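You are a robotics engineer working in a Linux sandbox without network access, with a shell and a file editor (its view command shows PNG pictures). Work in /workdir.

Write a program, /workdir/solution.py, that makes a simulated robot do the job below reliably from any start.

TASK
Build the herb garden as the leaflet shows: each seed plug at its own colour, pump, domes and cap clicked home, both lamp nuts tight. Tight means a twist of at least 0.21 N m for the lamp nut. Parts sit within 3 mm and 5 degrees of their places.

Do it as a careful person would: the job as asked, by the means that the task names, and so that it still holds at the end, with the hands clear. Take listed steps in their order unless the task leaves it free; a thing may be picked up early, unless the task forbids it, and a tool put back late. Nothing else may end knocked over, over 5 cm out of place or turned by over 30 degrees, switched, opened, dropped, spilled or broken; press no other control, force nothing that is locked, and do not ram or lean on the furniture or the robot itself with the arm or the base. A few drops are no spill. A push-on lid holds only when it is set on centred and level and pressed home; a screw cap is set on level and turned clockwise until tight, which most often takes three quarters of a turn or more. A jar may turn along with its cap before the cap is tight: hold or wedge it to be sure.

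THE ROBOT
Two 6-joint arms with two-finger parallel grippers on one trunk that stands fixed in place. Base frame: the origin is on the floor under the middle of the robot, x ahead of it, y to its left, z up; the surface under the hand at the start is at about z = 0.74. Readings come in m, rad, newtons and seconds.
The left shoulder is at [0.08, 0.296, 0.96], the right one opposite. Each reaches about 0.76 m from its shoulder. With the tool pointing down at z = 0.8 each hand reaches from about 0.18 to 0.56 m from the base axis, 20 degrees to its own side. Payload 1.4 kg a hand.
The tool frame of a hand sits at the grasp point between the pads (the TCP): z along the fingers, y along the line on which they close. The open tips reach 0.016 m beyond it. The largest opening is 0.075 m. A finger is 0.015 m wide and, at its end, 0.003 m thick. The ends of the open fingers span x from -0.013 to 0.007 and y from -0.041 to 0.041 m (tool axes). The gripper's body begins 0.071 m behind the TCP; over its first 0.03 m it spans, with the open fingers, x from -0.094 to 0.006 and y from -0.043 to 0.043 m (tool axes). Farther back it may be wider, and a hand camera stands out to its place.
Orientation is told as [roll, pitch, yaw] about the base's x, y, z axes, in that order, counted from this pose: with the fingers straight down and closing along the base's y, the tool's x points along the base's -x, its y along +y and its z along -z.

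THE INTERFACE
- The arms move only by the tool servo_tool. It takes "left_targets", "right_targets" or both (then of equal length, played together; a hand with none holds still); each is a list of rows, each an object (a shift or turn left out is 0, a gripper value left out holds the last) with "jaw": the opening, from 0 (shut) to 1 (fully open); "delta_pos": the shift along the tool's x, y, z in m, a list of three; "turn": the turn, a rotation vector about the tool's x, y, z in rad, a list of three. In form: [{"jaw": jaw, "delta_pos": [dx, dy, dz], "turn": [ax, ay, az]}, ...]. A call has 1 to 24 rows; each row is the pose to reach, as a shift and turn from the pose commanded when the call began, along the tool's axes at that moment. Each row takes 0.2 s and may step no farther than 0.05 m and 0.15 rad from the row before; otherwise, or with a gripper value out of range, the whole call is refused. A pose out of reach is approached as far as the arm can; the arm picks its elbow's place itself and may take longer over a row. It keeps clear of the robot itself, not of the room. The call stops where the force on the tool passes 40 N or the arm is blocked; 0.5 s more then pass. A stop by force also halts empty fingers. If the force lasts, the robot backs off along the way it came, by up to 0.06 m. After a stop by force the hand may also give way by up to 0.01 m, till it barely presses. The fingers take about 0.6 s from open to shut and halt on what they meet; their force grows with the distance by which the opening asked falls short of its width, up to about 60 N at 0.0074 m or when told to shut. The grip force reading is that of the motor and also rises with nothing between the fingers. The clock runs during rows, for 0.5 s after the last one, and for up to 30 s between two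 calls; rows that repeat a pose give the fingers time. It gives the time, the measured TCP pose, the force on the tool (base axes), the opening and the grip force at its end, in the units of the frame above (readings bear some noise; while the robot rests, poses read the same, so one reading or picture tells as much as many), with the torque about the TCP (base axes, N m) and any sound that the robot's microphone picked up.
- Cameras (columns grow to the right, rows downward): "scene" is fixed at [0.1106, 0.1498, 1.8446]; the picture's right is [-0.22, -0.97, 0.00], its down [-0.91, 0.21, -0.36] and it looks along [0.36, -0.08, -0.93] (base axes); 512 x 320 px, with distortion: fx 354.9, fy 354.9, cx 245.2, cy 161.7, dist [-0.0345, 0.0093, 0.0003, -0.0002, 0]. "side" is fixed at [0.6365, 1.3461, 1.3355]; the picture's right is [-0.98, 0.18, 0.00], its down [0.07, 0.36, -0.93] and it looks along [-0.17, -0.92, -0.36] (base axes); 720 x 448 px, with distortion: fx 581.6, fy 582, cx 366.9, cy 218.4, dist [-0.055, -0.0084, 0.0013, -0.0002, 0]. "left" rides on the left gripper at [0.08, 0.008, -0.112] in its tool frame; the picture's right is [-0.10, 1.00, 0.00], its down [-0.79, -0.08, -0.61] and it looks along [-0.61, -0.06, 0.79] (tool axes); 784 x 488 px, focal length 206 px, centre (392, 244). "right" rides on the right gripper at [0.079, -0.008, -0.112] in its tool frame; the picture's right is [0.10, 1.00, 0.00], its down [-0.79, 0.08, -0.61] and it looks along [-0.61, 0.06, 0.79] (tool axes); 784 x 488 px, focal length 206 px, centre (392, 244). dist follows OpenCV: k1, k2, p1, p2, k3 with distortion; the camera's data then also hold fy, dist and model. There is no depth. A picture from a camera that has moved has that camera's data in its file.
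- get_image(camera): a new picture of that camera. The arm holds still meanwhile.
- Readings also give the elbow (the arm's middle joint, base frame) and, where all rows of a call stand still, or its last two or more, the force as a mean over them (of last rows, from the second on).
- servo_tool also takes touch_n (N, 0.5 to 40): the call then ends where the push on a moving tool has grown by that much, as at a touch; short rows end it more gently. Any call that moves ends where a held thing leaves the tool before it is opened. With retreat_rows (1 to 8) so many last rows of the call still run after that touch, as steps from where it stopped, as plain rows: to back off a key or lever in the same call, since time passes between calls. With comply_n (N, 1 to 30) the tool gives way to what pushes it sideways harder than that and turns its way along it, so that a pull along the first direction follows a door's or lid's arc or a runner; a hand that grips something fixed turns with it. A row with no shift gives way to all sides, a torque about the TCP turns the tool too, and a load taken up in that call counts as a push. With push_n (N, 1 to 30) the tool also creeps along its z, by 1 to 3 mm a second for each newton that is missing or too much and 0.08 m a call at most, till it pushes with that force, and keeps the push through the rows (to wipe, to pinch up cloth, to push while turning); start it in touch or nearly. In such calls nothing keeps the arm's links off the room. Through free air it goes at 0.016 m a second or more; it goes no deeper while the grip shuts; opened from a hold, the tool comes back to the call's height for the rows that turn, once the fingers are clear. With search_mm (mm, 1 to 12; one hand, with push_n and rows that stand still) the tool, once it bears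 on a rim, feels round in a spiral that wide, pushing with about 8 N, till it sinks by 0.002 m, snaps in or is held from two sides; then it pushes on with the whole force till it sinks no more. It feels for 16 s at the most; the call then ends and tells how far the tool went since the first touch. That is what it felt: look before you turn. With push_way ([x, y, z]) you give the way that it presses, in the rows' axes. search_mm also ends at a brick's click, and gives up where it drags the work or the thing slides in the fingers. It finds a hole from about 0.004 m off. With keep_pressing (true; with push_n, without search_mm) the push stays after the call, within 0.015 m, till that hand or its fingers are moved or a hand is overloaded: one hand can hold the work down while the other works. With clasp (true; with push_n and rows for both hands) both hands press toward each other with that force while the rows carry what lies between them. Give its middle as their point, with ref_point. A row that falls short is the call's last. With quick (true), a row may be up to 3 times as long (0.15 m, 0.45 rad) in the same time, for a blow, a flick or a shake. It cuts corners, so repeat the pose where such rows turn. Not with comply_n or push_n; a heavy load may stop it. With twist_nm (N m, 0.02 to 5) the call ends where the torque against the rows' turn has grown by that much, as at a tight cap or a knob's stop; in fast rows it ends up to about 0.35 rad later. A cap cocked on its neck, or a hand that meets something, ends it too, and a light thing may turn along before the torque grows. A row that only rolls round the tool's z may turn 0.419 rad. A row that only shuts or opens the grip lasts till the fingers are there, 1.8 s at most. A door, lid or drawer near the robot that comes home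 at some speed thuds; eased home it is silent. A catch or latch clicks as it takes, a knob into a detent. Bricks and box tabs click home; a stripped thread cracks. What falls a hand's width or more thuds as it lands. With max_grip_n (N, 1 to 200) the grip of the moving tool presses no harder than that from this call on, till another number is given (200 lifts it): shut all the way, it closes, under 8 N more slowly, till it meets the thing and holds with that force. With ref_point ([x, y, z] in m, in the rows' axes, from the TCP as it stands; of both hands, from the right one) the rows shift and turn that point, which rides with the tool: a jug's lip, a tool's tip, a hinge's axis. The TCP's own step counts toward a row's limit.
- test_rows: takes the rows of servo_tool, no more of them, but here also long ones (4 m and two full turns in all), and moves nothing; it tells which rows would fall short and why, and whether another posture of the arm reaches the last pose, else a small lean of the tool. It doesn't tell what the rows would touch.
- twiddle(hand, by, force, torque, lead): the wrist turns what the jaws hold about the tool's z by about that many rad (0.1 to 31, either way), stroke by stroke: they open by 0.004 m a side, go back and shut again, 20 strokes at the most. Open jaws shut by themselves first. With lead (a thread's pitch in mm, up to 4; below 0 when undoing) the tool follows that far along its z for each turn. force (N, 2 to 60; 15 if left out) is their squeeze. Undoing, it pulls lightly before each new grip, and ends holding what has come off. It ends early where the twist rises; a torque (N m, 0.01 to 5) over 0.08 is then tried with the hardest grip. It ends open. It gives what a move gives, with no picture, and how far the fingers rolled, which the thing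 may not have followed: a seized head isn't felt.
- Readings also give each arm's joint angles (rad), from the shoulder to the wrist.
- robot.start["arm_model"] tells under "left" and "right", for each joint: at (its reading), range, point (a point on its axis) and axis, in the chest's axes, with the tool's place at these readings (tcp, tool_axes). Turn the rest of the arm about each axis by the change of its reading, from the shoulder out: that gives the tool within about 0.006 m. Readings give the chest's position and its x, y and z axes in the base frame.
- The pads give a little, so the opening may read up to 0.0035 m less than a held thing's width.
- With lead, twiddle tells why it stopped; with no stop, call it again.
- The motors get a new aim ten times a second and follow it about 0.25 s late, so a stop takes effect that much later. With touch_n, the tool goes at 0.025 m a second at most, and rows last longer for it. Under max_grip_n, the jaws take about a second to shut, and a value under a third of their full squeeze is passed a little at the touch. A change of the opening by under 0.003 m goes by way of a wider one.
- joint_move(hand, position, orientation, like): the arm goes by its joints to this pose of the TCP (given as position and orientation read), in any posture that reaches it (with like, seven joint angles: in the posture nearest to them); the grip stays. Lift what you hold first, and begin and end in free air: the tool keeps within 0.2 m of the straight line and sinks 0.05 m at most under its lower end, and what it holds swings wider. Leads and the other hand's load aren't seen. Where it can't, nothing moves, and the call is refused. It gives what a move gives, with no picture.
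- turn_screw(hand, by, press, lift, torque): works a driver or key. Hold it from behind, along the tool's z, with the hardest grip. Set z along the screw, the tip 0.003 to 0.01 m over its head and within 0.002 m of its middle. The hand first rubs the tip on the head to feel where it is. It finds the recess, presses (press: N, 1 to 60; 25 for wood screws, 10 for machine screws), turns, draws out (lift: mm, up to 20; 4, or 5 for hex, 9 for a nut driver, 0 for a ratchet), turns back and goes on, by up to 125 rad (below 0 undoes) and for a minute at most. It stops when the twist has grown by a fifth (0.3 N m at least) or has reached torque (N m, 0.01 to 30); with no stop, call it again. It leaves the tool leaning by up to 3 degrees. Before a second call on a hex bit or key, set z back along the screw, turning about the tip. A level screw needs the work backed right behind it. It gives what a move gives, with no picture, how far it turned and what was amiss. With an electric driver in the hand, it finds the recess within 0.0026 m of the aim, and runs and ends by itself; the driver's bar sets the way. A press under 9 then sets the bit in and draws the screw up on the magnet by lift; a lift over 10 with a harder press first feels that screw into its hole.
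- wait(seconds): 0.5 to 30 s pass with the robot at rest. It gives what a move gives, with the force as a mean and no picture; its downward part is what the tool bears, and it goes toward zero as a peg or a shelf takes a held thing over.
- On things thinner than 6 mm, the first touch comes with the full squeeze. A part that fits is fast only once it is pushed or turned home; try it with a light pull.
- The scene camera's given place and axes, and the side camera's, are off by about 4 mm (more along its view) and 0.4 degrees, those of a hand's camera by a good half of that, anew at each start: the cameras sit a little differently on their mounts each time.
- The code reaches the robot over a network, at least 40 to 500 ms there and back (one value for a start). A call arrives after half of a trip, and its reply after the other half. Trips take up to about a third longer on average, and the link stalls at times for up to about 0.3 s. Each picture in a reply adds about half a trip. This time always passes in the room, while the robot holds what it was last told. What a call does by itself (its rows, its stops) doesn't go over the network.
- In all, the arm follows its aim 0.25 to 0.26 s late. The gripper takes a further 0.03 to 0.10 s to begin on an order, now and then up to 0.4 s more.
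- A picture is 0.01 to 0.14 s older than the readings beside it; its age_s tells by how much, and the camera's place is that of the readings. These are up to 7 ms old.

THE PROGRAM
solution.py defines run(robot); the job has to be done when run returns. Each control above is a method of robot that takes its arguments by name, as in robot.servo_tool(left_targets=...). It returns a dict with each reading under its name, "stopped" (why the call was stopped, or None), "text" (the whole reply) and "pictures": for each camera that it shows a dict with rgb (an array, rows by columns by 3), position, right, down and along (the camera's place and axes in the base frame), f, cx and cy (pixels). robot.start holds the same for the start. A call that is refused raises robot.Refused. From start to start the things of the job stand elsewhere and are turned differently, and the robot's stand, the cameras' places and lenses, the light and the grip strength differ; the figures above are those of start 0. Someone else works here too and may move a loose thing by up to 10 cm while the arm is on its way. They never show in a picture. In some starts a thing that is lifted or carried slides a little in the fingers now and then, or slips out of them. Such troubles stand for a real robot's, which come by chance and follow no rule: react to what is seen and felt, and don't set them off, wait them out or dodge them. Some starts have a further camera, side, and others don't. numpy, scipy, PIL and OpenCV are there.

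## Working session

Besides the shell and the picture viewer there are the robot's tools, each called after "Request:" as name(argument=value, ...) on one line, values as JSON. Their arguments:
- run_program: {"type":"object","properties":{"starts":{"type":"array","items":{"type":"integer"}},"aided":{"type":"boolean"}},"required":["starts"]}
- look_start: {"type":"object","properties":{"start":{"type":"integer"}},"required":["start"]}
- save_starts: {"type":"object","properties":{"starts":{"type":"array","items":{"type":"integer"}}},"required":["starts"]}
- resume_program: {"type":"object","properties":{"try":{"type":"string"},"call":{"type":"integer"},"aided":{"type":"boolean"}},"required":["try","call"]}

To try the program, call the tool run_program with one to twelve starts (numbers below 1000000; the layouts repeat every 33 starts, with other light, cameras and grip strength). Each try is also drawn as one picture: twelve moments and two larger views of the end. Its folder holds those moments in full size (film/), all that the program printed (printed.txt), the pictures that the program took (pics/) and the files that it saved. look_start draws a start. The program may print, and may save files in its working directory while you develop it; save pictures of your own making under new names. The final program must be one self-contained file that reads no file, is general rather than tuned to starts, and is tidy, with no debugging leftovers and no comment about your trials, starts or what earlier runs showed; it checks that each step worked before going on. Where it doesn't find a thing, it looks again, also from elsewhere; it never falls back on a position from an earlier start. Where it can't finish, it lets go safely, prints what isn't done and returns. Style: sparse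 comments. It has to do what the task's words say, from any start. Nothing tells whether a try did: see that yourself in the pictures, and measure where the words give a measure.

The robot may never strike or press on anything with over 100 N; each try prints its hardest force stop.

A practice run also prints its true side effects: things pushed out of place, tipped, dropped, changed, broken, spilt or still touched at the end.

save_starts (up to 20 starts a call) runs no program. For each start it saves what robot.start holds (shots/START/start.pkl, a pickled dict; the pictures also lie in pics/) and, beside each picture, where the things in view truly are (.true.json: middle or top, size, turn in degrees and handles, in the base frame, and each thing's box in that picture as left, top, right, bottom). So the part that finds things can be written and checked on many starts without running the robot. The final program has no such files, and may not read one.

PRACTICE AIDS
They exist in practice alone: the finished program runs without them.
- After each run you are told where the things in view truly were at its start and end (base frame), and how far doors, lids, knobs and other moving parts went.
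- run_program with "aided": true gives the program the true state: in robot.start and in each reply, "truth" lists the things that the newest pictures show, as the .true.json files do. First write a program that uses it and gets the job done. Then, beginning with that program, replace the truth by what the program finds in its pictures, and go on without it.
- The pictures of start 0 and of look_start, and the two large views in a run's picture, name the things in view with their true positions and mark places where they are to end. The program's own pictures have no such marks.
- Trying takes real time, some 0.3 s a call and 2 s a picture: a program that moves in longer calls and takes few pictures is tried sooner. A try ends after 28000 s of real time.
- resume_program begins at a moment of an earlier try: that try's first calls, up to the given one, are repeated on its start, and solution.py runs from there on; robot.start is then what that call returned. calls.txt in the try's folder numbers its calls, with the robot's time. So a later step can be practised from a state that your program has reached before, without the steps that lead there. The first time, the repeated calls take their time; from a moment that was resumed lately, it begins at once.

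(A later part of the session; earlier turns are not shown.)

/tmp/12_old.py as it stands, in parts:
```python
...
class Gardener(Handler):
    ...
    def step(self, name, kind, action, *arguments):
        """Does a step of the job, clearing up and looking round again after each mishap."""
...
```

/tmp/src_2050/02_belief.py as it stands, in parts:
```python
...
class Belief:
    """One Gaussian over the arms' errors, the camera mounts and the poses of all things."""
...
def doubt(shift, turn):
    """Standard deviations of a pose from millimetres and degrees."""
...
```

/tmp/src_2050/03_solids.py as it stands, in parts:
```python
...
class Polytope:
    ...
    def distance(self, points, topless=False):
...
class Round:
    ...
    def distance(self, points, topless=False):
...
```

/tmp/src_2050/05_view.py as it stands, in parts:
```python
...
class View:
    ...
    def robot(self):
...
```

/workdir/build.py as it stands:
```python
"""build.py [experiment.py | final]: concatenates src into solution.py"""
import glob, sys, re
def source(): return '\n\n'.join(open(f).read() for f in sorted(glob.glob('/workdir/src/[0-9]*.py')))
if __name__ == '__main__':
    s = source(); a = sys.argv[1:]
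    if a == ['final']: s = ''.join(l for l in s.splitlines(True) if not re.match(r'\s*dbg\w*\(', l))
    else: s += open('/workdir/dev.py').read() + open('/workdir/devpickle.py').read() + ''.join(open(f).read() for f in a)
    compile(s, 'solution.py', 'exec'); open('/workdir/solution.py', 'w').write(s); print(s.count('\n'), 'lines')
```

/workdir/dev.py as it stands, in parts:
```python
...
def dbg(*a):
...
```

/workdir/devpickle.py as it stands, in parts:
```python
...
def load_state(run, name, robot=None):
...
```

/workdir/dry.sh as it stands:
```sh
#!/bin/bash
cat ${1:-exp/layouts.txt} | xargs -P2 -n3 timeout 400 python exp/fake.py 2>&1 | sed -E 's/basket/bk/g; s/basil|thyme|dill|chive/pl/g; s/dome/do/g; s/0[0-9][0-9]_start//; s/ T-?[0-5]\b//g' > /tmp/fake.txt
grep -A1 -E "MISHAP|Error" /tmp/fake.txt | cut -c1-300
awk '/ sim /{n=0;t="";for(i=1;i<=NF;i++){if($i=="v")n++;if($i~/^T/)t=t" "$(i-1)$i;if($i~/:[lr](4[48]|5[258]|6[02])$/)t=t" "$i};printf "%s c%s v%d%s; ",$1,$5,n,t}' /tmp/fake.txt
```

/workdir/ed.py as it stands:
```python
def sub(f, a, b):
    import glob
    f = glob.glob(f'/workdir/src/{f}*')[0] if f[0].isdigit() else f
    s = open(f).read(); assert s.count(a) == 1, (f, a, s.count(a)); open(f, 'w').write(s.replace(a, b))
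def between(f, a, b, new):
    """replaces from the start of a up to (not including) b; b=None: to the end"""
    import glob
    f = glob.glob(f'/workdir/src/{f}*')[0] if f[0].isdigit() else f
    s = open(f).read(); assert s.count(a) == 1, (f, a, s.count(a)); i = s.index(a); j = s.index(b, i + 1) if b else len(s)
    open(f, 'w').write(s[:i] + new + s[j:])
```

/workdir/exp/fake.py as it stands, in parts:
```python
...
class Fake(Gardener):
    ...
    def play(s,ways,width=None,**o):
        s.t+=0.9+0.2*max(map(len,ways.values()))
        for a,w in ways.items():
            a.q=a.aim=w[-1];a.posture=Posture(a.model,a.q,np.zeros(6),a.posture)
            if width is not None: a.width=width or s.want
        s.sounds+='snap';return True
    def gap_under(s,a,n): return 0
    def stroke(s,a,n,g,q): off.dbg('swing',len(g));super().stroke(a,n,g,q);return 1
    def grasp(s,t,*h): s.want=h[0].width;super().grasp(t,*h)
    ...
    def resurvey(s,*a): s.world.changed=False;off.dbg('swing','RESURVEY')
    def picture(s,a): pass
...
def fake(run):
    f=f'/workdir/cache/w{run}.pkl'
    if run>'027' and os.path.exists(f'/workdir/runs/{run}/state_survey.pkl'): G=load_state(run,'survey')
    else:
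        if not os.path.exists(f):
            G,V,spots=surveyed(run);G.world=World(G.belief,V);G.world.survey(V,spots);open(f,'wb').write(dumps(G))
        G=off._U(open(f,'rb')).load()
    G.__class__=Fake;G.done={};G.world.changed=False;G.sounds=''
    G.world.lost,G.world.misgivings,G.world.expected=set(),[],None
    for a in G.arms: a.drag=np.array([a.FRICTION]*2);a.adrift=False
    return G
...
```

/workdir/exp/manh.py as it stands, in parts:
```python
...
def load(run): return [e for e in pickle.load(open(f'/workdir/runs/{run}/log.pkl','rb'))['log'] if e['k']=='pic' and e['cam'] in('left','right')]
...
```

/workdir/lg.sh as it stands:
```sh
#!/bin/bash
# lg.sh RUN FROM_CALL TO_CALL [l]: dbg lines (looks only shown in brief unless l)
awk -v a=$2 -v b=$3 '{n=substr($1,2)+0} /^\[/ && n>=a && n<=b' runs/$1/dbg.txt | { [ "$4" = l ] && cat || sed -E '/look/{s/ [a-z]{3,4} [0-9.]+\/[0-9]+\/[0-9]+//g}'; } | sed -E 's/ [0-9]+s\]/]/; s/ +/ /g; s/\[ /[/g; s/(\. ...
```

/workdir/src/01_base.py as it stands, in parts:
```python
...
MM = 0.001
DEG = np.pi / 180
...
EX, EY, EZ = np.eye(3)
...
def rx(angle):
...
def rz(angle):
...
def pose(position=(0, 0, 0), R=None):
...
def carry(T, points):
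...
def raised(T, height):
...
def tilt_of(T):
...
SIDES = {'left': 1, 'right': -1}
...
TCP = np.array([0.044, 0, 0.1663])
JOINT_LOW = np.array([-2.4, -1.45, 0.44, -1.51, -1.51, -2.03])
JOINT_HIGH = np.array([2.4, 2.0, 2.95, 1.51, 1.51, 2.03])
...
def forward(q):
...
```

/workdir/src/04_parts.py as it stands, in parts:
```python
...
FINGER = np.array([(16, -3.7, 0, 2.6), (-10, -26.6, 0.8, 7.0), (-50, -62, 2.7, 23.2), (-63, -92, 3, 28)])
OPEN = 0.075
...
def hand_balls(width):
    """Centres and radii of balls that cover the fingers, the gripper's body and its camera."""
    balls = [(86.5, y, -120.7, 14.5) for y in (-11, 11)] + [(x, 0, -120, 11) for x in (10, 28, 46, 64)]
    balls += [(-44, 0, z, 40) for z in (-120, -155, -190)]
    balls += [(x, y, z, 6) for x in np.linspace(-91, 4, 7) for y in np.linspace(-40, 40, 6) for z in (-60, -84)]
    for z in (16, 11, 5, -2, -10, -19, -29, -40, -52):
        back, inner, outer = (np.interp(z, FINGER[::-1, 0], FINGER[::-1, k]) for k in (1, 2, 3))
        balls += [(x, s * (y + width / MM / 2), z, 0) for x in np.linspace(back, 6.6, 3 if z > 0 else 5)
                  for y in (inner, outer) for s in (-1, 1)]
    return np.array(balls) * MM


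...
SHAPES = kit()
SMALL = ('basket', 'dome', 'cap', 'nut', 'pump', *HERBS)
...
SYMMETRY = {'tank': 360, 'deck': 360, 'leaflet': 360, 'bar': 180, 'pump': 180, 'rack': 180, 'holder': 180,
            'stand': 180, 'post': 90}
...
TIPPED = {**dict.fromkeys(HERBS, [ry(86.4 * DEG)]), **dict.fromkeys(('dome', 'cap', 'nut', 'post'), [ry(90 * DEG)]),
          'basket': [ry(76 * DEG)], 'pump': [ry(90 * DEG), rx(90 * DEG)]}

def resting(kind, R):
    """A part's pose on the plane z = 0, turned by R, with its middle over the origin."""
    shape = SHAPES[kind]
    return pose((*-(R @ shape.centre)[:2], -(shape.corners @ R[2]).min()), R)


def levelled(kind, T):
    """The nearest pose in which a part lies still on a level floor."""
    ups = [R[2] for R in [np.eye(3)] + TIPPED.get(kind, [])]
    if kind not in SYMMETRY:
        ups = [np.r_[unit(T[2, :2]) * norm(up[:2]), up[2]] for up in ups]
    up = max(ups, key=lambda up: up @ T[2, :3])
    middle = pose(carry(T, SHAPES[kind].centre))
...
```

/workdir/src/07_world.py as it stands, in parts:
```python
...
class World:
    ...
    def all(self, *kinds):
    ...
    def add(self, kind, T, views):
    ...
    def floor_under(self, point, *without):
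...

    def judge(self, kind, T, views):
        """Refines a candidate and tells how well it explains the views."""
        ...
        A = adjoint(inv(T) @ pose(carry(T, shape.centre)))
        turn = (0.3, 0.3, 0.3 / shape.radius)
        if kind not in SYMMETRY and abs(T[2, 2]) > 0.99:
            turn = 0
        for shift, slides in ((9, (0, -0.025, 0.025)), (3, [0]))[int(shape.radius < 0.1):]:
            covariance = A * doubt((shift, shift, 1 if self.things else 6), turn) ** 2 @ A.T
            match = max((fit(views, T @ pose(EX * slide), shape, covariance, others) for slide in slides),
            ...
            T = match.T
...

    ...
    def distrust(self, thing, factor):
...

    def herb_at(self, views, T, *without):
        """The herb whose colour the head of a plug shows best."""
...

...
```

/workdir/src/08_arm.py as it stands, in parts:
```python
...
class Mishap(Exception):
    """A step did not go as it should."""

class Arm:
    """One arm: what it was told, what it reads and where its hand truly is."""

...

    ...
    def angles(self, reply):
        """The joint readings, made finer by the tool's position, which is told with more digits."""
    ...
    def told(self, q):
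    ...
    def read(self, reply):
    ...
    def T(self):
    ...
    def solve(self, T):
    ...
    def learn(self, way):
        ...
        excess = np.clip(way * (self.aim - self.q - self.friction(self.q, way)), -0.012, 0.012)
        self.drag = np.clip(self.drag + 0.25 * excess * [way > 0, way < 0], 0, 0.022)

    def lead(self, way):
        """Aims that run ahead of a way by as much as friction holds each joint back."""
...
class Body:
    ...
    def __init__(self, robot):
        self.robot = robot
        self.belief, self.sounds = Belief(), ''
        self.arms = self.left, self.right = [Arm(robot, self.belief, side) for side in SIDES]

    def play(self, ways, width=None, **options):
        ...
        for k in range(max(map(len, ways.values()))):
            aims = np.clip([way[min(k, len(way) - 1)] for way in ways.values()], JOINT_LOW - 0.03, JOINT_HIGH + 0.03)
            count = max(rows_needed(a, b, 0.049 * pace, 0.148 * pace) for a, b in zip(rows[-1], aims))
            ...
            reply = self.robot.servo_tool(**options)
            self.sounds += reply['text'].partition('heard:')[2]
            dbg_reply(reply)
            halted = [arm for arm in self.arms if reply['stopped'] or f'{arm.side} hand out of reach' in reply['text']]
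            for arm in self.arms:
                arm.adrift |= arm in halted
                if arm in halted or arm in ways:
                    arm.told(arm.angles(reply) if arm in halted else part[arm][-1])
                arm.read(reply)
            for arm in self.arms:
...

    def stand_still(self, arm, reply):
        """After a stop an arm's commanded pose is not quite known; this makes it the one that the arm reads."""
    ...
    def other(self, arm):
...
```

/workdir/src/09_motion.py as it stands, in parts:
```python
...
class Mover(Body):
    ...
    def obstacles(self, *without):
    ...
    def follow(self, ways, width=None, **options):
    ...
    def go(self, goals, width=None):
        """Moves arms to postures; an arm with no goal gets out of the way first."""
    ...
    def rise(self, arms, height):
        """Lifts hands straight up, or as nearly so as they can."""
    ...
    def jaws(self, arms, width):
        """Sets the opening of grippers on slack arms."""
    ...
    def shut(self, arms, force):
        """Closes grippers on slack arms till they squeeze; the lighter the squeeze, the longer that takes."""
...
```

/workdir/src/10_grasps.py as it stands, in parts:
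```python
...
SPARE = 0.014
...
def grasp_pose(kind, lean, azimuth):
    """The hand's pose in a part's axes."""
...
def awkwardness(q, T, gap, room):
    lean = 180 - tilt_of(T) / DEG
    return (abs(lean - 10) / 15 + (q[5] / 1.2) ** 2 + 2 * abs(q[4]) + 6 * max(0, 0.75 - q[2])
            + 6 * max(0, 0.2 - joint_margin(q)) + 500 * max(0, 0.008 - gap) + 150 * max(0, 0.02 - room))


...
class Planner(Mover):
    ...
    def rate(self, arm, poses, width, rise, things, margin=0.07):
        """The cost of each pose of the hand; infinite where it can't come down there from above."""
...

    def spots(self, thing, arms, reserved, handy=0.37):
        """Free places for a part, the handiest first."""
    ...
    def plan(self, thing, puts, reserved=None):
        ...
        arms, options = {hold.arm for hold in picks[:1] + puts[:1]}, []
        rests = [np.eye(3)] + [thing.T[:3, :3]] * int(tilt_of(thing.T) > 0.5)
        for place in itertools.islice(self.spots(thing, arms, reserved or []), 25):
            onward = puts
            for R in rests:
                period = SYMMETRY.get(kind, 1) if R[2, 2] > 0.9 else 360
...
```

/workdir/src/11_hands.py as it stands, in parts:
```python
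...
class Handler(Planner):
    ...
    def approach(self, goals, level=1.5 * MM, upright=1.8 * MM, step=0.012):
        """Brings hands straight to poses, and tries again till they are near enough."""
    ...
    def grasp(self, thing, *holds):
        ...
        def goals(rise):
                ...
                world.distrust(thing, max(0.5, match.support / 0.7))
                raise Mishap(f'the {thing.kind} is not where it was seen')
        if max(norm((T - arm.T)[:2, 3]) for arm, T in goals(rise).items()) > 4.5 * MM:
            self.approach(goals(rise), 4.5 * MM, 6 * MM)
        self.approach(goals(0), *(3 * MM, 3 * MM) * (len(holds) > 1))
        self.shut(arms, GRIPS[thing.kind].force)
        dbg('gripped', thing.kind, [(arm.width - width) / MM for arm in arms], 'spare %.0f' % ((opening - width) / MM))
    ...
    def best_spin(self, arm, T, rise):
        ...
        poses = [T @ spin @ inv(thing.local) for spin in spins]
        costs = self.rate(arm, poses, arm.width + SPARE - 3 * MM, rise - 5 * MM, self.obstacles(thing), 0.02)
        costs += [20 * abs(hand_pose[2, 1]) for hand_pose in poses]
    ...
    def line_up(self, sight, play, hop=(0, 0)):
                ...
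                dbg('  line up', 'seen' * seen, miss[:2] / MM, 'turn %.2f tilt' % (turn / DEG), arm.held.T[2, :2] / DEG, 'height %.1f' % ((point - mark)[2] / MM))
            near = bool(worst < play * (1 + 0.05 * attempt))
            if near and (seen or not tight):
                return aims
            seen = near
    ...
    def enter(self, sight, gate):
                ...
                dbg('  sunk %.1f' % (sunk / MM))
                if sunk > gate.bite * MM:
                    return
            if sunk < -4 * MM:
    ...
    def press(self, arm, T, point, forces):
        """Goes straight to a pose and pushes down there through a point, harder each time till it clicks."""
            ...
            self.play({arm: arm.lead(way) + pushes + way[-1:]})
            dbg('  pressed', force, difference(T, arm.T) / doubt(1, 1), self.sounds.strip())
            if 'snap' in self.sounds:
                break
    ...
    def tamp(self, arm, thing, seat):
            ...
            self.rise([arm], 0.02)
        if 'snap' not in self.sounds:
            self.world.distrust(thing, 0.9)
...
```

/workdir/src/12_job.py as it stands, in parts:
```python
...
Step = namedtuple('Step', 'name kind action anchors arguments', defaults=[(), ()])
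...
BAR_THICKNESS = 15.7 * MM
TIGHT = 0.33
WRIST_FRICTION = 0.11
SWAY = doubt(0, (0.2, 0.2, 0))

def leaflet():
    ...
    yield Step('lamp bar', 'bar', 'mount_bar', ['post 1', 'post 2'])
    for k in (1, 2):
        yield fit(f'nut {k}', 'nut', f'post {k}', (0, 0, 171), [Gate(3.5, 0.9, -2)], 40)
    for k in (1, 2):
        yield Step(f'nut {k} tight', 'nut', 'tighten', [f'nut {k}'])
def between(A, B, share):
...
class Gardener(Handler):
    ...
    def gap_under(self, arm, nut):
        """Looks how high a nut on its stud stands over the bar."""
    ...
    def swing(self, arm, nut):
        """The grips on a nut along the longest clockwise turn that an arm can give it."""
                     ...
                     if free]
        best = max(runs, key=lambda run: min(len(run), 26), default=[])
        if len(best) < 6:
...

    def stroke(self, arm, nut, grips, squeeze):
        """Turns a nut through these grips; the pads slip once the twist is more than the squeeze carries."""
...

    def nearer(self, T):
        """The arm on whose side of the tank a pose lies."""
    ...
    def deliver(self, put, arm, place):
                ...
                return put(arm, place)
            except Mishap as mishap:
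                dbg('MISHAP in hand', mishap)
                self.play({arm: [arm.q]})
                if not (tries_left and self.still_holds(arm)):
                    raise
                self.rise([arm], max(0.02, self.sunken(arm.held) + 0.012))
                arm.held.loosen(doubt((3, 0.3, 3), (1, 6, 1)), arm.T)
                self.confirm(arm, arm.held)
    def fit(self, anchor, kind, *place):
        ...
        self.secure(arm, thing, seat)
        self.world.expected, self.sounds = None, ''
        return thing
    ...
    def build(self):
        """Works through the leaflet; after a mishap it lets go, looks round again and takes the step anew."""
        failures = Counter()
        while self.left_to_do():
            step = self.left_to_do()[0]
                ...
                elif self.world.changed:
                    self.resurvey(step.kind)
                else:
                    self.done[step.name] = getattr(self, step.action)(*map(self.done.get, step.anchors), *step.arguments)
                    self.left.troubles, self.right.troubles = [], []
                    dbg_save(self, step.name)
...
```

```bash
cd /workdir && python - <<'E'
from ed import *
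sub('08',"self.drag = np.clip(self.drag + 0.25 * excess * [way > 0, way < 0], 0, 0.022)","self.drag = np.clip(self.drag + 0.3 * excess * [way > 0, way < 0], 0, 0.04)")
sub('08',"        self.belief, self.sounds = Belief(), ''","        self.belief, self.clicked = Belief(), False")
sub('08',"""            self.sounds += reply['text'].partition('heard:')[2]
""","""            for sound in re.findall('snap|pop', reply['text'].partition('heard:')[2]):
                self.clicked = sound == 'snap'
""")
import re
for n in ('11_hands','12_job'):
    s=open(f'src/{n}.py').read()
    s=s.replace("'snap' not in self.sounds","not self.clicked").replace("'snap' in self.sounds","self.clicked").replace("self.sounds.strip()","self.clicked").replace("self.world.expected, self.sounds = None, ''","self.world.expected, self.clicked = None, False")
    open(f'src/{n}.py','w').write(s)
sub('11',"""            near = bool(worst < play * (1 + 0.05 * attempt))
            if near and (seen or not tight):
""","""            near = bool(worst < play * (1 + 0.05 * attempt))
            if self.clicked or near and (seen or not tight):
""")
sub('11',"""                if sunk > gate.bite * MM:
""","""                if self.clicked or sunk > gate.bite * MM:
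""")
s=open('exp/fake.py').read().replace("s.sounds+='snap';return True","return True\n    def press(s,*a): super().press(*a);s.clicked=True").replace("G.sounds=''","G.clicked=False").replace("if width is not None: a.width=width or s.want","if width is not None: a.width=width or s.want;a.squeeze=60");open('exp/fake.py','w').write(s)
E
sed -n 1,16p src/01_base.py; grep -n "sounds" src/*.py; ./lg.sh 029_start236 188 206 | cut -c1-120;  ./lg.sh 029_start244 36 153 | grep -vE "^\[[0-9]+\] look .$|end holds|tank goal|TOUR" | cut -c1-100 | head -60
```

```text
"""Builds the herb garden with two soft arms, guided by their hand cameras."""
import contextlib
import copy
import functools
import itertools
import os
import weakref
from collections import Counter, namedtuple

os.environ.setdefault('OPENBLAS_NUM_THREADS', '1')

import cv2
import numpy as np
from numpy.linalg import inv, norm
from scipy.spatial import ConvexHull

[188] approach [0.66 -1.62 -0.7 ]
[188] corner [-5.41 -2.85 3.33 ] [-2.31 -5.48]
[189] nested [1.26 0.66 0.78 0.09 0.06 0.08]
[189] down [-0.59 1.3 0.78]
[190] look l TANK 0.93/186/0 DECK 0.80/223/1
[190] in seat [1.05 1.16 0.99] [-0.18 0.13]
[193] look l TANK 0.95/187/0 DECK 0.83/241/2
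[193] in seat [0.93 0.63 -0.01] [0.05 -0.34]
[193] SAVED deck
[193] in seat [479.74 148.74 -30.99] [0.11 -0.43]
[193] pick basket left lean 20 cost 1.6 [0.28 0.38 0.74 ]
[195] look l BASKET 0.88/102/5
[196] approach [1.09 0.21 0.33]
[197] gripped basket [-0.80] spare 26
[199] look l BASKET 0.86/86/1
[199] in hand [-0.64 0.05 0.68 0.11 0.77 -0.11]
[199] MISHAP in hand the basket cannot be brought there in this grip
[202] look l BASKET 0.80/86/0
[202] MISHAP in hand the basket cannot be brought there in this grip
[205] look l BASKET 0.81/74/0
[38] look r BASIL 0.98/74/1
[38] pick dill right lean 40 cost 7.3 [0.59 -0.22 0.74 ]
[40] sought dill 0.42 0.89 [0.90 -20.98 3.57 -25.10 -0.24 -0. ]
[40] look r DILL 0.88/127/0
[41] approach [-2.52 -0.03 -1.98]
[42] approach [-0.51 -0.00 -20.80]
[43] approach [-0.62 1.89 -20.30]
[45] gripped dill [-24.0] spare 14
[46] MISHAP tank within reach the fingers did not close on the dill
[70] gone dill
[70] found dill [0.59 -0.22 0.74] 0.36 0
[70] pick dill right lean 40 cost 7.7 [0.59 -0.22 0.74 ]
[73] sought dill 0.43 0.64 [2.74 -16.14 0.16 -22.92 -0.98 -0. ]
[73] look r DILL 0.84/117/2
[73] MISHAP tank within reach a pose is out of reach
[97] gone dill
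[97] found dill [0.59 -0.22 0.74] 0.33 0
[97] pick dill right lean 40 cost 10.1 [0.59 -0.22 0.74 ]
[100] sought dill 0.41 0.73 [2.41 -18.24 -0.01 -25. -0.21 0. ]
[100] look r DILL 0.86/124/1
[101] approach [0.25 0.06 -2.29]
[102] approach [1.83 1.6 -20.72]
[103] approach [1.79 1.55 -20.66]
[107] gripped dill [-24.0] spare 14
[108] MISHAP tank within reach the fingers did not close on the dill
[132] gone dill
[132] found dill [0.59 -0.22 0.74] 0.36 0
[132] pick dill right lean -38 cost 8.1 [0.59 -0.22 0.74 ]
[135] look r DILL 0.73/46/1
[136] approach [2.40 -0.90 4.93]
[137] approach [1.86 0.07 1.50]
[138] approach [1.01 1.00 2.13]
[139] approach [0.31 1.98 -2.71]
[140] approach [4.00 0.48 0.86]
[142] gripped dill [-1.29] spare 14
[144] look r DILL 0.51/37/1
[144] in hand [2.34 0.10 -1.63 0.13 0.63 0.36]
[144] set down dill [0.3 -0.53 0.74 ]
[144] tight route -0.00 50
[147] look r DILL 0.47/39/1
[148] approach [0.82 -0.28 0.19]
[151] look r DILL 0.01/43/8
[151] MISHAP in hand the dill is not where it should be
[152] MISHAP tank within reach the dill is not where it should be
```

```bash
cd /workdir && sed -i 's/^import os$/import os\nimport re/' src/01_base.py && python build.py >/dev/null; python see.py 029_start244 40:dill:70 135:dill:70 144:dill:70 151:dill:70; ./lg.sh 029_start236 205 240 | grep -v look | cut -c1-120 | head; grep MISHAP runs/029_start244/dbg.txt | tail -n +7 | cut -c1-100; python steps.py "029_start244" | cut -c1-600
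```

```text
[208] approach [0.71 0.11 1.52]
[208] line up [1.53 -1.23] turn 0.00 tilt [-0.22 0.25] height 5.5
[209] line up [-0.52 -0.51] turn -0.00 tilt [-0.25 0.72] height 6.1
[210] sunk 6.5
[211] down [0.15 0.95 -0.39]
[214] in seat [0.12 -0.05 -0.57] [0.19 0.05]
[214] SAVED basil basket
[214] in seat [482.40 50.69 -31.86] [0.00 -0.15]
[214] pick basket left lean 20 cost 0.7 [0.38 0.43 0.74 ]
[217] approach [-0.03 0.23 -0.50]
[305 666s] MISHAP in hand the deck does not go all the way down
244 surv 38 tank 550********* pump 48/3/3 deck 54 ba 48/5/1 ba 41/2/1 ba 51/2/1 ba 55/8/1 pl 51/8/2 pl 46/5/2 pl 84/4/2* pl 44/5/2 do 92/5/2* do 59/9/2 do 65/2/2* do 42/2/2 cap 34/1/1
```

View /workdir/v/a.png

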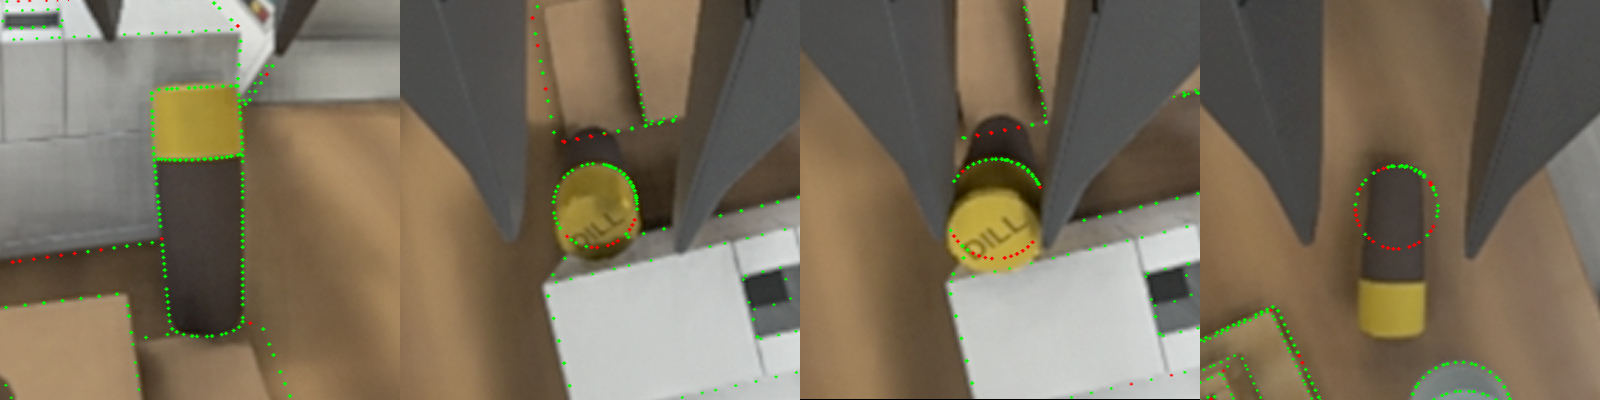

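```bash
cd /workdir && ./lg.sh 029_start202 68 76 | cut -c1-120; python jt.py 029_start202 right 75 80 | cut -c1-150;  python jt.py 029_start202 left 113 126 | cut -c1-150; ./lg.sh 029_start202 122 160 | grep -vE "look|resync" | cut -c1-120; python see.py 029_start202 75:nut:110 83:nut:110 114:tank:200
```

```text
[68] approach [0.21 -0.47 -0.64]
[71] look l NUT 0.95/73/0
[71] pick nut right lean 10 cost 2.9 [0.42 -0.24 0.74 ]
[74] look r NUT 0.93/73/0
[75] approach [2.88 0.48 -5.65]
[76] approach [2.85 -0.44 -5.22]
75 4 dq [   -7    50    36   -83     3    12] lag [   -3    32    15   -42    -9     5] F [   -1     0     9]
76 5 dq [    4     0     2    -4     4    -4] lag [    1    39    14   -46    -9    -6] F [   -2    -1    11]
77 5 dq [    2     0    -0     2    -0    -1] lag [   -0    44    16   -55    -9    -5] F [   -4    -0    10]
78 5 dq [   -2    -0     2    -2     0    -0] lag [    1    45    14   -53    -9    -6] F [   -2    -2    12]
79 5 dq [   -2     0    -0     2     0     1] lag [    4    45    14   -54    -9    -7] F [   -2    -0    10]
80 5 dq [    2     0    -2     0     0    -1] lag [    2    44    16   -54    -9    -6] F [   -2    -0    10]
113 14 dq [ -480   943  -897    57    59   256] lag [  -11    25   -24    13     5    12] F [  -10     4    -2]
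116 18 dq [    2    89  -116    83    -5    -1] lag [  -13    38  -112    37   -14     2] F [  -12     6    -4]
117 0 dq [    2   -14   -12   -12    -2     0] lag [   -2    14    12    12     2    -0] F [    2    -0     2]
118 0 dq [   -1     8    16    11     0     1] lag [   -0     6    -4     2     2    -1] F [    3    -2     1]
119 1 dq [    2   -26   -23    -9    -0    -1] lag [    1    16     7    -2    -2     0] F [  -10     4    -2]
120 24 dq [   -0    33    16    36    -2     1] lag [    1     4  -119   110     1    -3] F [   -9     5    -4]
121 0 dq [    0     4   -19    11     0     2] lag [   -0    -4    19   -11    -0    -2] F [   -4     1     0]
122 0 dq [   -0     0    -4     0    -0    -0] lag [    0    -4    23   -11     0    -2] F [    2    -1     1]
123 21 dq [  864 -1191   824   237   -48  -253] lag [   10   -24    32    -3    -7   -12] F [    4     1     4]
124 7 dq [ -449   110   -61    11     0    14] lag [   -9    15   -11    11    -5   -15] F [   -6     1    -5]
[144] TOUR missing []
[144] end holds [20, 10]
[144] tank goal [0.42 -0.05 0.74] -87.0 [20, 10]
[144] SAVED cleared
[148] approach [1.14 0.56 -0.41] [0.87 -0.54 0.63]
[149] gripped tank [-0.39, -0.09] spare 26
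[150] dragged [-14.09 1.29 -0. ] [-16.07 -0.29 -0. ]
[151] dragged [-3.13 2.16 -0. ] [-3.96 -0.17 -0. ]
[155] tank [0.76 5.12 -0.13 0.04 0.00 -0.11]
[155] SAVED tank within reach
[155] in seat [-397.36 91.65 -7.60] [-0.00 0.03]
[155] pick pump left lean 20 cost 0.7 [0.49 0.35 0.74 ]
[159] approach [0.39 -0.14 -0.49]
[160] gripped pump [-0.30] spare 26
```

View /workdir/v/a.png

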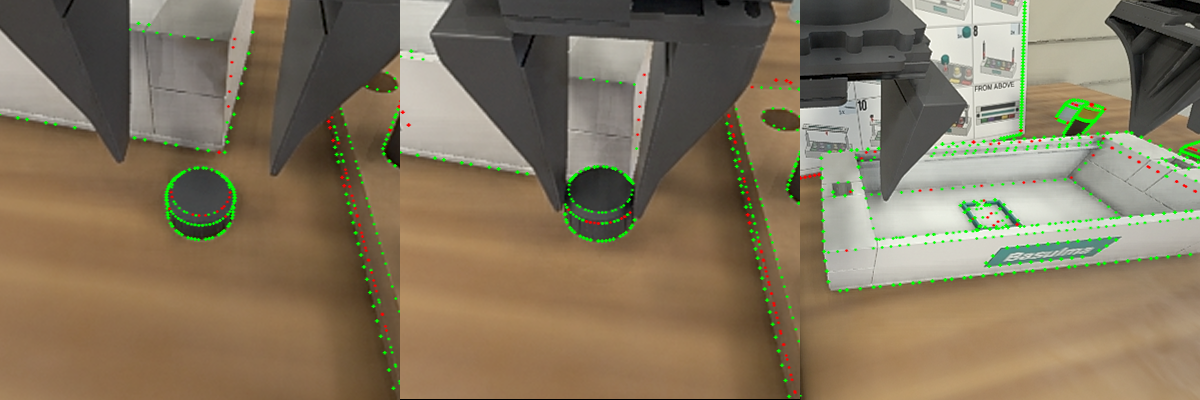

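```bash
cd /workdir && cat > /tmp/a.py <<'E'
import sys;sys.path[:0]=['/workdir']
from off import *
def loadall(f):
    R=[];f=open(f,'rb')
    try:
        while 1:R.append(pickle.load(f))
    except EOFError: return R
R=loadall('runs/029_start202/log.pkl');V={v[0]:v for v in loadall('runs/029_start202/views.pkl')}
for c in (113,116,117,119,120,145,148): print(c,R[c][2].get('left_joint angles'),R[c][2].get('left_contact_force'))
v=V[74];T=v[3];tank=[t[1] for t in v[6] if t[0]=='tank'][0]
def rd(c):
    q=R[c][2]['right_joint angles'];return np.array([-q[0], q[1], q[3], q[4], q[5] - np.pi / 2, q[6]])*(-1,1,1,1,-1,-1)
c0=max(c for c in range(74) if 'right_joint angles' in R[c][2])
for c in (75,79):
    H=T@inv(forward(rd(c0)))@forward(rd(c));w=R[c][2]['right_width'];print('width',w,H[:3,3])
    print(carry(inv(H)@tank,np.array([(x,-60,69.4) for x in (100,130,160,184)])*MM)/MM)
    b=hand_balls(round(w,3));print((SHAPES['tank'].distance(carry(inv(tank)@H,b[:,:3]))-b[:,3]).min())
# forces vs elbow
import glob
rows=[]
for d in glob.glob('runs/029*'):
    for n,k,r in loadall(d+'/log.pkl'):
        for s in SIDES:
            if s+'_targets' in k: rows.append((r[s+'_joint angles'][3],norm(r[s+'_contact_force'])))
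rows=np.array(rows)
for lo in np.arange(0.45,1.0,0.05):
    m=(rows[:,0]>=lo)&(rows[:,0]<lo+.05)
    if m.any(): print('%.2f n%d mean %.0f max %.0f'%(lo,m.sum(),rows[m,1].mean(),rows[m,1].max()))
E
timeout 100 python /tmp/a.py
```

```text
113 [0.419, 1.107, 0.0, 0.648, 1.108, 1.63, 0.251] [-10.3, 4.3, -1.8]
116 [0.417, 1.196, 0.0, 0.532, 1.19, 1.625, 0.25] [-11.5, 5.7, -3.9]
117 [0.415, 1.182, 0.0, 0.52, 1.178, 1.623, 0.25] [1.9, -0.3, 1.5]
119 [0.415, 1.164, 0.0, 0.513, 1.18, 1.623, 0.25] [-10.2, 4.3, -1.6]
120 [0.415, 1.197, 0.0, 0.529, 1.216, 1.621, 0.251] [-9.3, 4.6, -4.2]
145 [0.428, 0.967, 0.0, 0.92, 0.792, 1.681, 0.244] [-1.0, 0.9, 1.7]
148 [0.428, 0.983, 0.0, 1.016, 0.693, 1.679, 0.244] [0.9, -0.9, 2.2]
width 0.0581 [ 0.4169 -0.2477  0.7665]
[[-60.0422  75.834  -31.0905]
 [-56.3345  46.0719 -31.7781]
 [-52.6268  16.3099 -32.4656]
 [-49.6607  -7.4998 -33.0157]]
0.0075791920377983185
width 0.0579 [ 0.4155 -0.2462  0.7657]
[[-61.2584  74.675  -31.4541]
 [-57.6101  44.9084 -32.2548]
 [-53.9618  15.1418 -33.0556]
 [-51.0432  -8.6714 -33.6962]]
0.0068699865758124895
0.50 n3 mean 12 max 13
0.55 n1 mean 10 max 10
0.60 n4 mean 11 max 12
0.65 n11 mean 8 max 12
0.70 n251 mean 6 max 12
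0.75 n17 mean 6 max 14
0.80 n54 mean 7 max 14
0.85 n60 mean 4 max 13
0.90 n58 mean 4 max 11
0.95 n76 mean 5 max 11
```

```bash
cd /workdir; ./lg.sh 029_start207 432 446 | cut -c1-150 | grep -v resync; python - <<'E'
import pickle,numpy as np
f=open('/workdir/runs/029_start207/log.pkl','rb');R=[]
try:
    while 1:R.append(pickle.load(f))
except EOFError: pass
for c in (437,438,439,443): print(c,*[R[c][2].get(s+k) for s in('left','right') for k in ('_position','_orientation','_joint angles')])
E
python steps.py "029_*" | cut -c1-330; grep MISHAP runs/029_start236/dbg.txt | tail -n +6 | cut -c1-100
```

```text
[434] look r TANK 0.95/167/1 POST 0.91/75/1
[434] in seat [-0.04 0.12 0.04] [0.35 -0.01 ]
[434] SAVED post 2
[434] end holds [10, 10]
[434] tilt 0.0
[434] tight route -0.00 25
[437] look l BAR 0.98/207/2
[438] look r BAR 0.96/196/3
[439] >> left hand out of reach, approached as far as the arm can: row 1 (row 1: the arm would meet the robot's body; short by 0.00 m and 0.0 rad)
[440] MISHAP lamp bar a move was stopped
[443] >> right hand out of reach, approached as far as the arm can: row 23 (row 23: joint 4 at its end (1 is at the shoulder); short by 0.00 m and 0.0
[444] MISHAP lamp bar a move was stopped
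437 None None None None None None
438 None None None None None None
439 [0.2275, 0.2147, 0.7837] [-0.033, -0.188, -1.394] [0.503, 0.049, 0.0, 2.646, 0.354, 1.405, -0.887] [0.2722, -0.0993, 0.7822] [-0.04, -0.203, 1.718] [0.798, 0.335, 0.0, 2.285, 0.367, 1.436, -0.904]
443 [0.317, 0.4262, 1.0935] [0.004, -0.342, 0.455] [-0.454, 0.002, 0.0, 1.354, 1.443, 1.574, 0.002] [0.3189, -0.4198, 1.1096] [-0.009, -0.339, -0.423] [-0.428, 0.033, 0.0, 1.25, 1.518, 1.578, -0.005]
198 surv 26 tank 155****
199 surv 26 tank 235****** pump 38/3/3 deck 43 post 46/7/1 post 88/12/1* lamp 38/14/1 nut 41/4/1 nut 31/0/1
200 surv 25 tank 155**** pump 35/2/3 deck 85* post 144/37/1* post 38/0/2 lamp 38/12/1 nut 45/4/1 nut 37/1/1
201 surv 32 tank 258****** pump 132/41/8 deck 37 post 79/3/1* post 72/11/1 lamp 58/22/1 nut 47/1/1 nut 45/4/1
202 surv 29 tank 228*** pump 41/5/3 deck 36 post 90/12/1* post 51/8/1 lamp 90/0/1 nut 48/5/1
204 surv 24 tank 154**** pump 45/5/4 deck 47 post 71/7/1* post 45/2/1 lamp 34/2/1 nut 32/0/1 nut 34/1/1
206 surv 27 tank 163**** pump 38/4/3 deck 27 post 76/9/1* post 41/4/1 lamp 46/22/1 nut 39/0/1 nut 42/3/1
207 surv 28 tank 160**** pump 84/23/6 deck 230* post 72/7/1* post 102/24/1 lamp 103/26/1 nut 52/4/1 nut 36/0/1
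236 surv 28 tank 177**** pump 38/5/2 deck 86* ba 31/2/1 ba 28/2/1 ba 27/2/1 ba 32/4/1 pl 34/3/2 pl 31/4/2 pl 33/4/2 pl 29/3/2 do 28/1/2 do 32/2/2 do 35/4/2 do 77/4/2* cap 44/7/1
239 surv 28 tank 158**** pump 71/16/6 deck 34 ba 27/2/1 ba 30/3/1 ba 32/2/1 ba 38/5/1 pl 32/6/2 pl 36/5/2 pl 40/4/2 pl 73/6/2* do 54/2/2* do 41/7/2 do 36/4/2 do 53/3/2* cap 37/4/1
244 surv 38 tank 550********* pump 48/3/3 deck 54 ba 48/5/1 ba 41/2/1 ba 51/2/1 ba 55/8/1 pl 51/8/2 pl 46/5/2 pl 84/4/2* pl 44/5/2 do 92/5/2* do 59/9/2 do 65/2/2* do 42/2/2 cap 34/1/1
252 surv 30 tank 152*** pump 37/1/2 deck 33 ba 33/3/1 ba 25/1/1 ba 32/2/1 ba 27/1/1 pl 40/2/2 pl 37/5/2 pl 63/4/2* pl 35/6/2 do 64/4/2* do 43/5/2 do 35/4/2 do 38/4/2 cap 35/0/1
```

```bash
cd /workdir && ./lg.sh 029_start207 439 475 | grep -E "resync|end holds|>>|gripped" ; python jt.py 029_start207 right 436 447 | cut -c1-150;  python jt.py 029_start207 left 436 447 | cut -c1-150; python - <<'E'
import pickle
r=pickle.load(open('/workdir/runs/029_start207/log.pkl','rb'))[2]
print([j['range'] for j in r['arm_model']['right']['joints']] if 'joints' in r['arm_model']['right'] else r['arm_model']['right'])
E
```

```text
[439] >> left hand out of reach, approached as far as the arm can: row 1 (row 1: the arm would meet the robot's body; short by 0.00 m and 0.0 rad)
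[440] resynced left None
[443] >> right hand out of reach, approached as far as the arm can: row 23 (row 23: joint 4 at its end (1 is at the shoulder); short by 0.00 m and 0.03 rad)
[444] resynced right None
[467] end holds [10, 0]
[472] gripped bar [0.0, 0.0] spare 26
436 1 dq [   -0    -0     2    -3     1     0] lag [    1    11    17   -14     4     5] F [   -0     1     3]
439 4 dq [    0    30    16   -38    -1     5] lag [    6    76    33  -103     6    15] F [    0    -0     2]
440 0 dq [   -0     0     0   -11    -0     4] lag [    6    76    33   -92     6    11] F [   -1    -0     3]
441 1 dq [   -2   -31   -25    77    -2    -2] lag [   -1    30    24   -66     1    -3] F [    0     0    -4]
442 4 dq [   -2  -110   -96   211     0     2] lag [    1    15    37   -77    -1    -0] F [   -1    -1    -3]
443 24 dq [-1222  -161  -914   874  -140  -903] lag [  -30   -40    87   -57    -2   -19] F [   -0     1    -4]
444 0 dq [    2    -0     3    -0     0    -0] lag [  -32   -40    84   -57    -2   -19] F [   -1    -0    -0]
445 1 dq [    0    -0     0     0     0    -0] lag [  -29   -40    87   -57    -2   -19] F [    0    -0     0]
446 5 dq [   -0     0    -0    -1    -0     0] lag [  -31   -40    87   -64    -2   -19] F [    1    -1     4]
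447 7 dq [  426    93    12   -34     9   -14] lag [  -20   -14    79   -67    -4   -14] F [    1    -1     3]
436 1 dq [   -0    -0     0     0    -0     0] lag [    6    21     6   -13    -2   -18] F [    1    -0     4]
439 4 dq [    0    28     9   -28     0     0] lag [   12   128    37  -159   -10   -34] F [   -1     1     3]
440 0 dq [    4     0    -0    -5    -2    -0] lag [    8   128    37  -153    -8   -34] F [   -1     0    -1]
441 1 dq [    0     0    -0    -0     0    -0] lag [   15   128    37  -158    -8   -34] F [    0    -0    -0]
442 4 dq [   -0  -112   -56   166    -0    -0] lag [   14    84    44  -136    -9   -38] F [   -0    -1    -3]
443 24 dq [  953    65 -1236   928   171   889] lag [    4   -15   127  -100    -5    -8] F [   -3    -2    -4]
444 0 dq [   -0    -0    -0    -0     0    -0] lag [    4   -15   127  -100    -5    -8] F [   -3    -3    -5]
445 1 dq [   -4    -0    -0    -0    -0     0] lag [    1   -19   143  -117   -12   -20] F [    0    -0     1]
446 5 dq [    0     0    -0    -0     0    -2] lag [   -1   -19   142  -118   -10   -17] F [    0    -1    -0]
447 7 dq [ -453   118   -89    37    -7    -5] lag [   -0   -13   144  -113   -10   -19] F [   -5     2    -3]
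{'at': [0.69743, 0.14207, 0.0, 1.54741, 1.45159, 1.56085, 0.68452], 'range': [[-2.58309, 3.01942], [-1.53589, 2.05949], [0.0, 0.0], [0.03491, 3.05433], [-1.53589, 1.53589], [0.03491, 3.10669], [-2.05949, 2.05949]], 'point': [[0.06, -0.3, -0.0409], [0.0753, -0.2871, 0.0], [0.0753, -0.2871, 0.0], [0.104, -0.2631, 0.2613], [0.2959, -0.1023, 0.2919], [0.3262, -0.0769, 0.2179], [0.2957, -0.102, 0.1826]], 'axis': [[0.0, 0.0, 1.0], [-0.6423, 0.7665, 0.0], [0.0, 0.0, 0.0], [-0.6423, 0.7665, 0.0], [-0.6423, 0.7665, 0.0], [-0.7665, -0.6423, -0.0005], [-0.006, 0.0079, -1.0]], 'slides': [False, False, False, False, False, False, False], 'tcp': [0.2509, -0.1016, 0.0519], 'tool_axes': [[-0.9999, -0.0129, 0.0059], [-0.0129, 0.9999, 0.0079], [-0.006, 0.0079, -1.0]]}
```

```bash
cd /workdir && python - <<'E'
from ed import *
# A nuts
sub('12',"""TIGHT = 0.33
WRIST_FRICTION = 0.11
""","""# The twist that the wrist reads on a tight nut: what is asked, the joints' friction and a margin.
TIGHT = 0.21 + 0.12 + 0.15
""")
sub('12',"""    for k in (1, 2):
        yield Step(f'nut {k} tight', 'nut', 'tighten', [f'nut {k}'])
""","""    yield Step('nuts tight', 'nut', 'tighten', ['nut 1', 'nut 2'])
""")
between('12','    def stroke(self, arm, nut, grips, squeeze):','    def nearer(','''    def stroke(self, nuts, swings):
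        """Grips nuts, turns them till they resist and swings the open hands back. Tells the twist that each took at first."""
        poses = {arm: [pose(nut.T[:3, 3]) @ G for G in swings[arm]] for arm, nut in nuts.items()}
        self.approach({arm: way[0] for arm, way in poses.items()}, 2 * MM, 2 * MM)
        self.shut(nuts, 50)
        if min(arm.width for arm in nuts) < 0.024:
            raise Mishap('the fingers did not close on the nut')
        ways = {arm: [arm.solve(raised(T, -0.5 * MM)) for T in way] for arm, way in poses.items()}
        self.play({arm: arm.lead(way[:2]) for arm, way in ways.items()})
        twists = {arm: arm.twist for arm in nuts}
        loose = {arm: arm.lead(way[2:]) for arm, way in ways.items() if twists[arm] < TIGHT}
        if loose:
            self.play(loose, twist_nm=float(np.clip(0.4 - max(twists[arm] for arm in loose), 0.08, 0.25)))
        dbg('  stroke', [(arm.side[0], twists[arm], arm.twist, round(arm.width / MM, 1)) for arm in nuts])
        self.jaws(nuts, 0.055)
        backs = {arm: way[np.argmax([T[:3, 1] @ arm.T[:3, 1] for T in way])::-2] + way[:1] for arm, way in poses.items()}
        self.follow({arm: [arm.solve(raised(T, 5 * MM)) for T in way] for arm, way in backs.items()}, quick=True)
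        return twists

    def tighten(self, *nuts):
        """Turns both nuts, stroke by stroke, till they bear on the bar and take the twist that is asked."""
        loose = {self.nearer(nut.T): nut for nut in nuts}
        swings = {arm: self.swing(arm, nut) for arm, nut in loose.items()}
        self.go({arm: arm.solve(raised(pose(nut.T[:3, 3]) @ swings[arm][0], 0.025)) for arm, nut in loose.items()}, 0.055)
        for _ in range(10 + 400 // min(map(len, swings.values()))):
            gaps = {arm: self.gap_under(arm, nut) for arm, nut in loose.items()}
            for arm, twist in self.stroke(loose, swings).items():
                if twist >= TIGHT and gaps[arm] > 3 * MM:
                    raise Mishap('a nut jams before it reaches the bar')
                if twist >= TIGHT:
                    del loose[arm]
                    self.rise([arm], 0.03)
            if not loose:
                return nuts[0]
        raise Mishap('a nut does not get tight')

''')
sub('12',"key=lambda run: min(len(run), 26), default=[])","key=lambda run: min(len(run), 26), default=[])[:26]")
# B surprise
sub('08','''class Arm:
''','''class Surprise(Mishap):
    """A closer look calls for another plan; nothing has been touched."""


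class Arm:
''')
sub('11',"""                raise Mishap(f'the {thing.kind} is not where it was seen')
""","""                raise Mishap(f'the {thing.kind} is not where it was seen')
        things = self.obstacles(thing) if len(holds) == 1 else []
        if any(self.rate(arm, [T], width + SPARE - MM, 0, things, 0.002)[0] == np.inf for arm, T in goals(0.5 * MM).items()):
            raise Surprise(f'the {thing.kind} cannot be gripped as planned')
""")
sub('12',"""            except Mishap as mishap:
                dbg('MISHAP', step.name, mishap)
                failures[step.name] += 1
""","""            except Mishap as mishap:
                dbg('MISHAP', step.name, mishap)
                surprises += isinstance(mishap, Surprise)
                if isinstance(mishap, Surprise) and surprises % 4:
                    continue
                failures[step.name] += 1
""")
sub('12',"        failures = Counter()\n","        failures, surprises = Counter(), 0\n")
sub('12',"""                    self.resurvey(step.kind)
""","""                    known = list(self.world.things)
                    self.resurvey(step.kind)
                    for thing in self.obstacles(*known):
                        self.inspect(thing)
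""")
sub('12',"self.left.troubles, self.right.troubles = [], []","self.left.troubles, self.right.troubles, surprises = [], [], 0")
# C
sub('04',"        back, inner, outer = (np.interp(z, FINGER[::-1, 0], FINGER[::-1, k]) for k in (1, 2, 3))\n        balls += [(x, s * (y + width / MM / 2), z, 0) for x in np.linspace(back, 6.6, 3 if z > 0 else 5)",
"        back, inner, outer = (np.interp(z, FINGER[::-3, 0], FINGER[::-3, k]) for k in (1, 2, 3))\n        balls += [(x, s * (y + width / MM / 2), z, 0) for x in np.linspace(back, 6.6, 3 if z > 0 else 5)")
sub('04',"(16, 11, 5, -2, -10, -19, -29, -40, -52)","(16, 11, 5, -2, -9, -16, -23, -30, -37, -44, -52)")
sub('01',"[-2.4, -1.45, 0.44,","[-2.4, -1.45, 0.52,")
sub('10',"6 * max(0, 0.75 - q[2])","6 * max(0, 0.9 - q[2])")
sub('11',"rise - 5 * MM, self.obstacles(thing), 0.02)","rise - 5 * MM, self.obstacles(thing), 0.004)")
sub('08',"JOINT_LOW - 0.03, JOINT_HIGH + 0.03)","JOINT_LOW - 0.02, JOINT_HIGH + 0.02)")
sub('08',"""            halted = [arm for arm in self.arms if reply['stopped'] or f'{arm.side} hand out of reach' in reply['text']]
            for arm in self.arms:
                arm.adrift |= arm in halted
                if arm in halted or arm in ways:
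                    arm.told(arm.angles(reply) if arm in halted else part[arm][-1])
""","""            halted = bool(reply['stopped']) or 'hand out of reach' in reply['text']
            for arm in self.arms:
                arm.adrift |= halted
                if halted or arm in ways:
                    arm.told(arm.angles(reply) if halted else part[arm][-1])
""")
# D
sub('04','''def resting(kind, R):''','''def rests(kind):
    return [np.eye(3), *TIPPED.get(kind, []), rx(np.pi)]


def resting(kind, R):''')
sub('04',"[R[2] for R in [np.eye(3)] + TIPPED.get(kind, [])]","[R[2] for R in rests(kind)]")
sub('10',"""        rests = [np.eye(3)] + [thing.T[:3, :3]] * int(tilt_of(thing.T) > 0.5)
""","""        halfway = TIPPED.get(kind, []) if tilt_of(thing.T) > 2.4 else [thing.T[:3, :3]] * int(tilt_of(thing.T) > 1)
""")
sub('10',"            for R in rests:","            for R in [np.eye(3)] + halfway:")
sub('07','''    def judge(self, kind, T, views):''','''    def judge(self, kind, T, views, askew=0.3):''')
sub('07',"""        turn = (0.3, 0.3, 0.3 / shape.radius)
        if kind not in SYMMETRY and abs(T[2, 2]) > 0.99:
            turn = 0
""","""        turn = (askew, askew, 0.3 / shape.radius * (kind in SYMMETRY or abs(T[2, 2]) < 0.99))
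""")
sub('07',"doubt((shift, shift, 1 if self.things else 6), turn)","doubt((shift, shift, max(1, askew / 2) if self.things else 6), turn)")
sub('07','''    def herb_at(self''','''    def reconsider(self, thing, views):
        """Tries every way in which a part could lie against close views of it."""
        kind, middle = thing.kind, thing.middle
        self.things.remove(thing)
        starts = [pose((*middle[:2], self.floor_under(middle)), rz(yaw * DEG)) @ resting(kind, R) for R in rests(kind)
                  for yaw in range(0, SYMMETRY.get(kind, 1) if abs(R[2, 2]) > 0.99 else 360, 20)]
        starts += [pose(middle, rz(np.pi)) @ pose(-middle) @ thing.T]
        judged = [self.judge(kind, T, views, 4) for T in [thing.T] + starts]
        score, T = max(judged, key=lambda entry: entry[0] + 0.02 * (entry is judged[0]) + 0.02 * entry[1][2, 2])
        dbg('reconsidered', kind, 'was %.2f' % judged[0][0], [('%.2f' % s, P[:3, 2].round(1).tolist()) for s, P in sorted(judged, key=lambda e: -e[0])[:6]])
        if score > 0.3:
            self.add(kind, T, views)
        else:
            self.distrust(thing, 0.5)

    def herb_at(self''')
sub('10','''    def spots(self''','''    def inspect(self, thing):
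        """Finds out how a small part lies, from close by and from several sides."""
        poses = [pose(thing.middle + 0.05 * EZ) @ grasp_pose('nut', lean, azimuth)
                 for lean in (10, 25, 40, 55) for azimuth in range(0, 360, 20)]
        arm, costs = min(((arm, self.rate(arm, poses, OPEN, 0, self.obstacles())) for arm in self.arms),
                         key=lambda entry: np.sort(entry[1])[:8].clip(max=20).sum())
        views = []
        while len(views) < 3 and costs.min() < np.inf:
            T = poses[costs.argmin()]
            costs[[other[:3, 1] @ T[:3, 1] > 0.6 for other in poses]] = np.inf
            self.go({arm: arm.solve(T)}, OPEN)
            views.append(self.picture(arm))
        if views:
            self.world.reconsider(thing, views)

    def spots(self''')
sub('12',"""                    for thing in self.obstacles(*known):
                        self.inspect(thing)
""","""                    for thing in self.world.all('post', *SMALL):
                        if thing not in known and not thing.parent:
                            self.inspect(thing)
""")
s=open('exp/fake.py').read().replace("def stroke(s,a,n,g,q): off.dbg('swing',len(g));super().stroke(a,n,g,q);return 1","def stroke(s,n,g): off.dbg('swing',[len(x) for x in g.values()]);s.want=0.03;return dict.fromkeys(super().stroke(n,g),1)");open('exp/fake.py','w').write(s)
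E
grep -n "def nearer" src/12_job.py; cat > exp/n2.py <<'E'

def main(robot):
    G = load_state('029_start204', 'nut 2', robot); G.clicked = False
    for a in G.arms: G.stand_still(a, robot.start)
    nut = G.done['nut 1']; nut.local = raised(nut.local, -5.5 * MM)
    G.build()
E
python build.py exp/n2.py; cut -c1-200 /tmp/det.txt | awk 'length>60' | head; (./dry.sh > /tmp/dry.txt 2>&1 &)
```

```text
285:    def nearer(self, T):
2603 lines
4 L4 t9 miss | weak rack.85 chive.47 basil.45 0.42,-0.34 | dz -0.1
113 L14 t9 miss | weak rack.64 0.48,-0.26 | dz -0.3 bar[3, -9, 0]
118 L19 t10 miss | weak rack.96 basil.47 chive.40 0.50,-0.28 | dz -0.2
121 L22 t11 miss | weak rack.85 thyme.46 0.45,-0.32 | dz -0.2
124 L25 t10 miss | weak rack.78 thyme.42 0.50,-0.33 | dz -0.3
152 L20 t10 miss | weak rack.79 baske.44 chive.42 baske.46 0.38,-0.24 | dz -0.2 basket[0.256 0.542]
186 L21 t11 miss | weak rack.99 chive.44 0.45,-0.28 | dz -0.1
```

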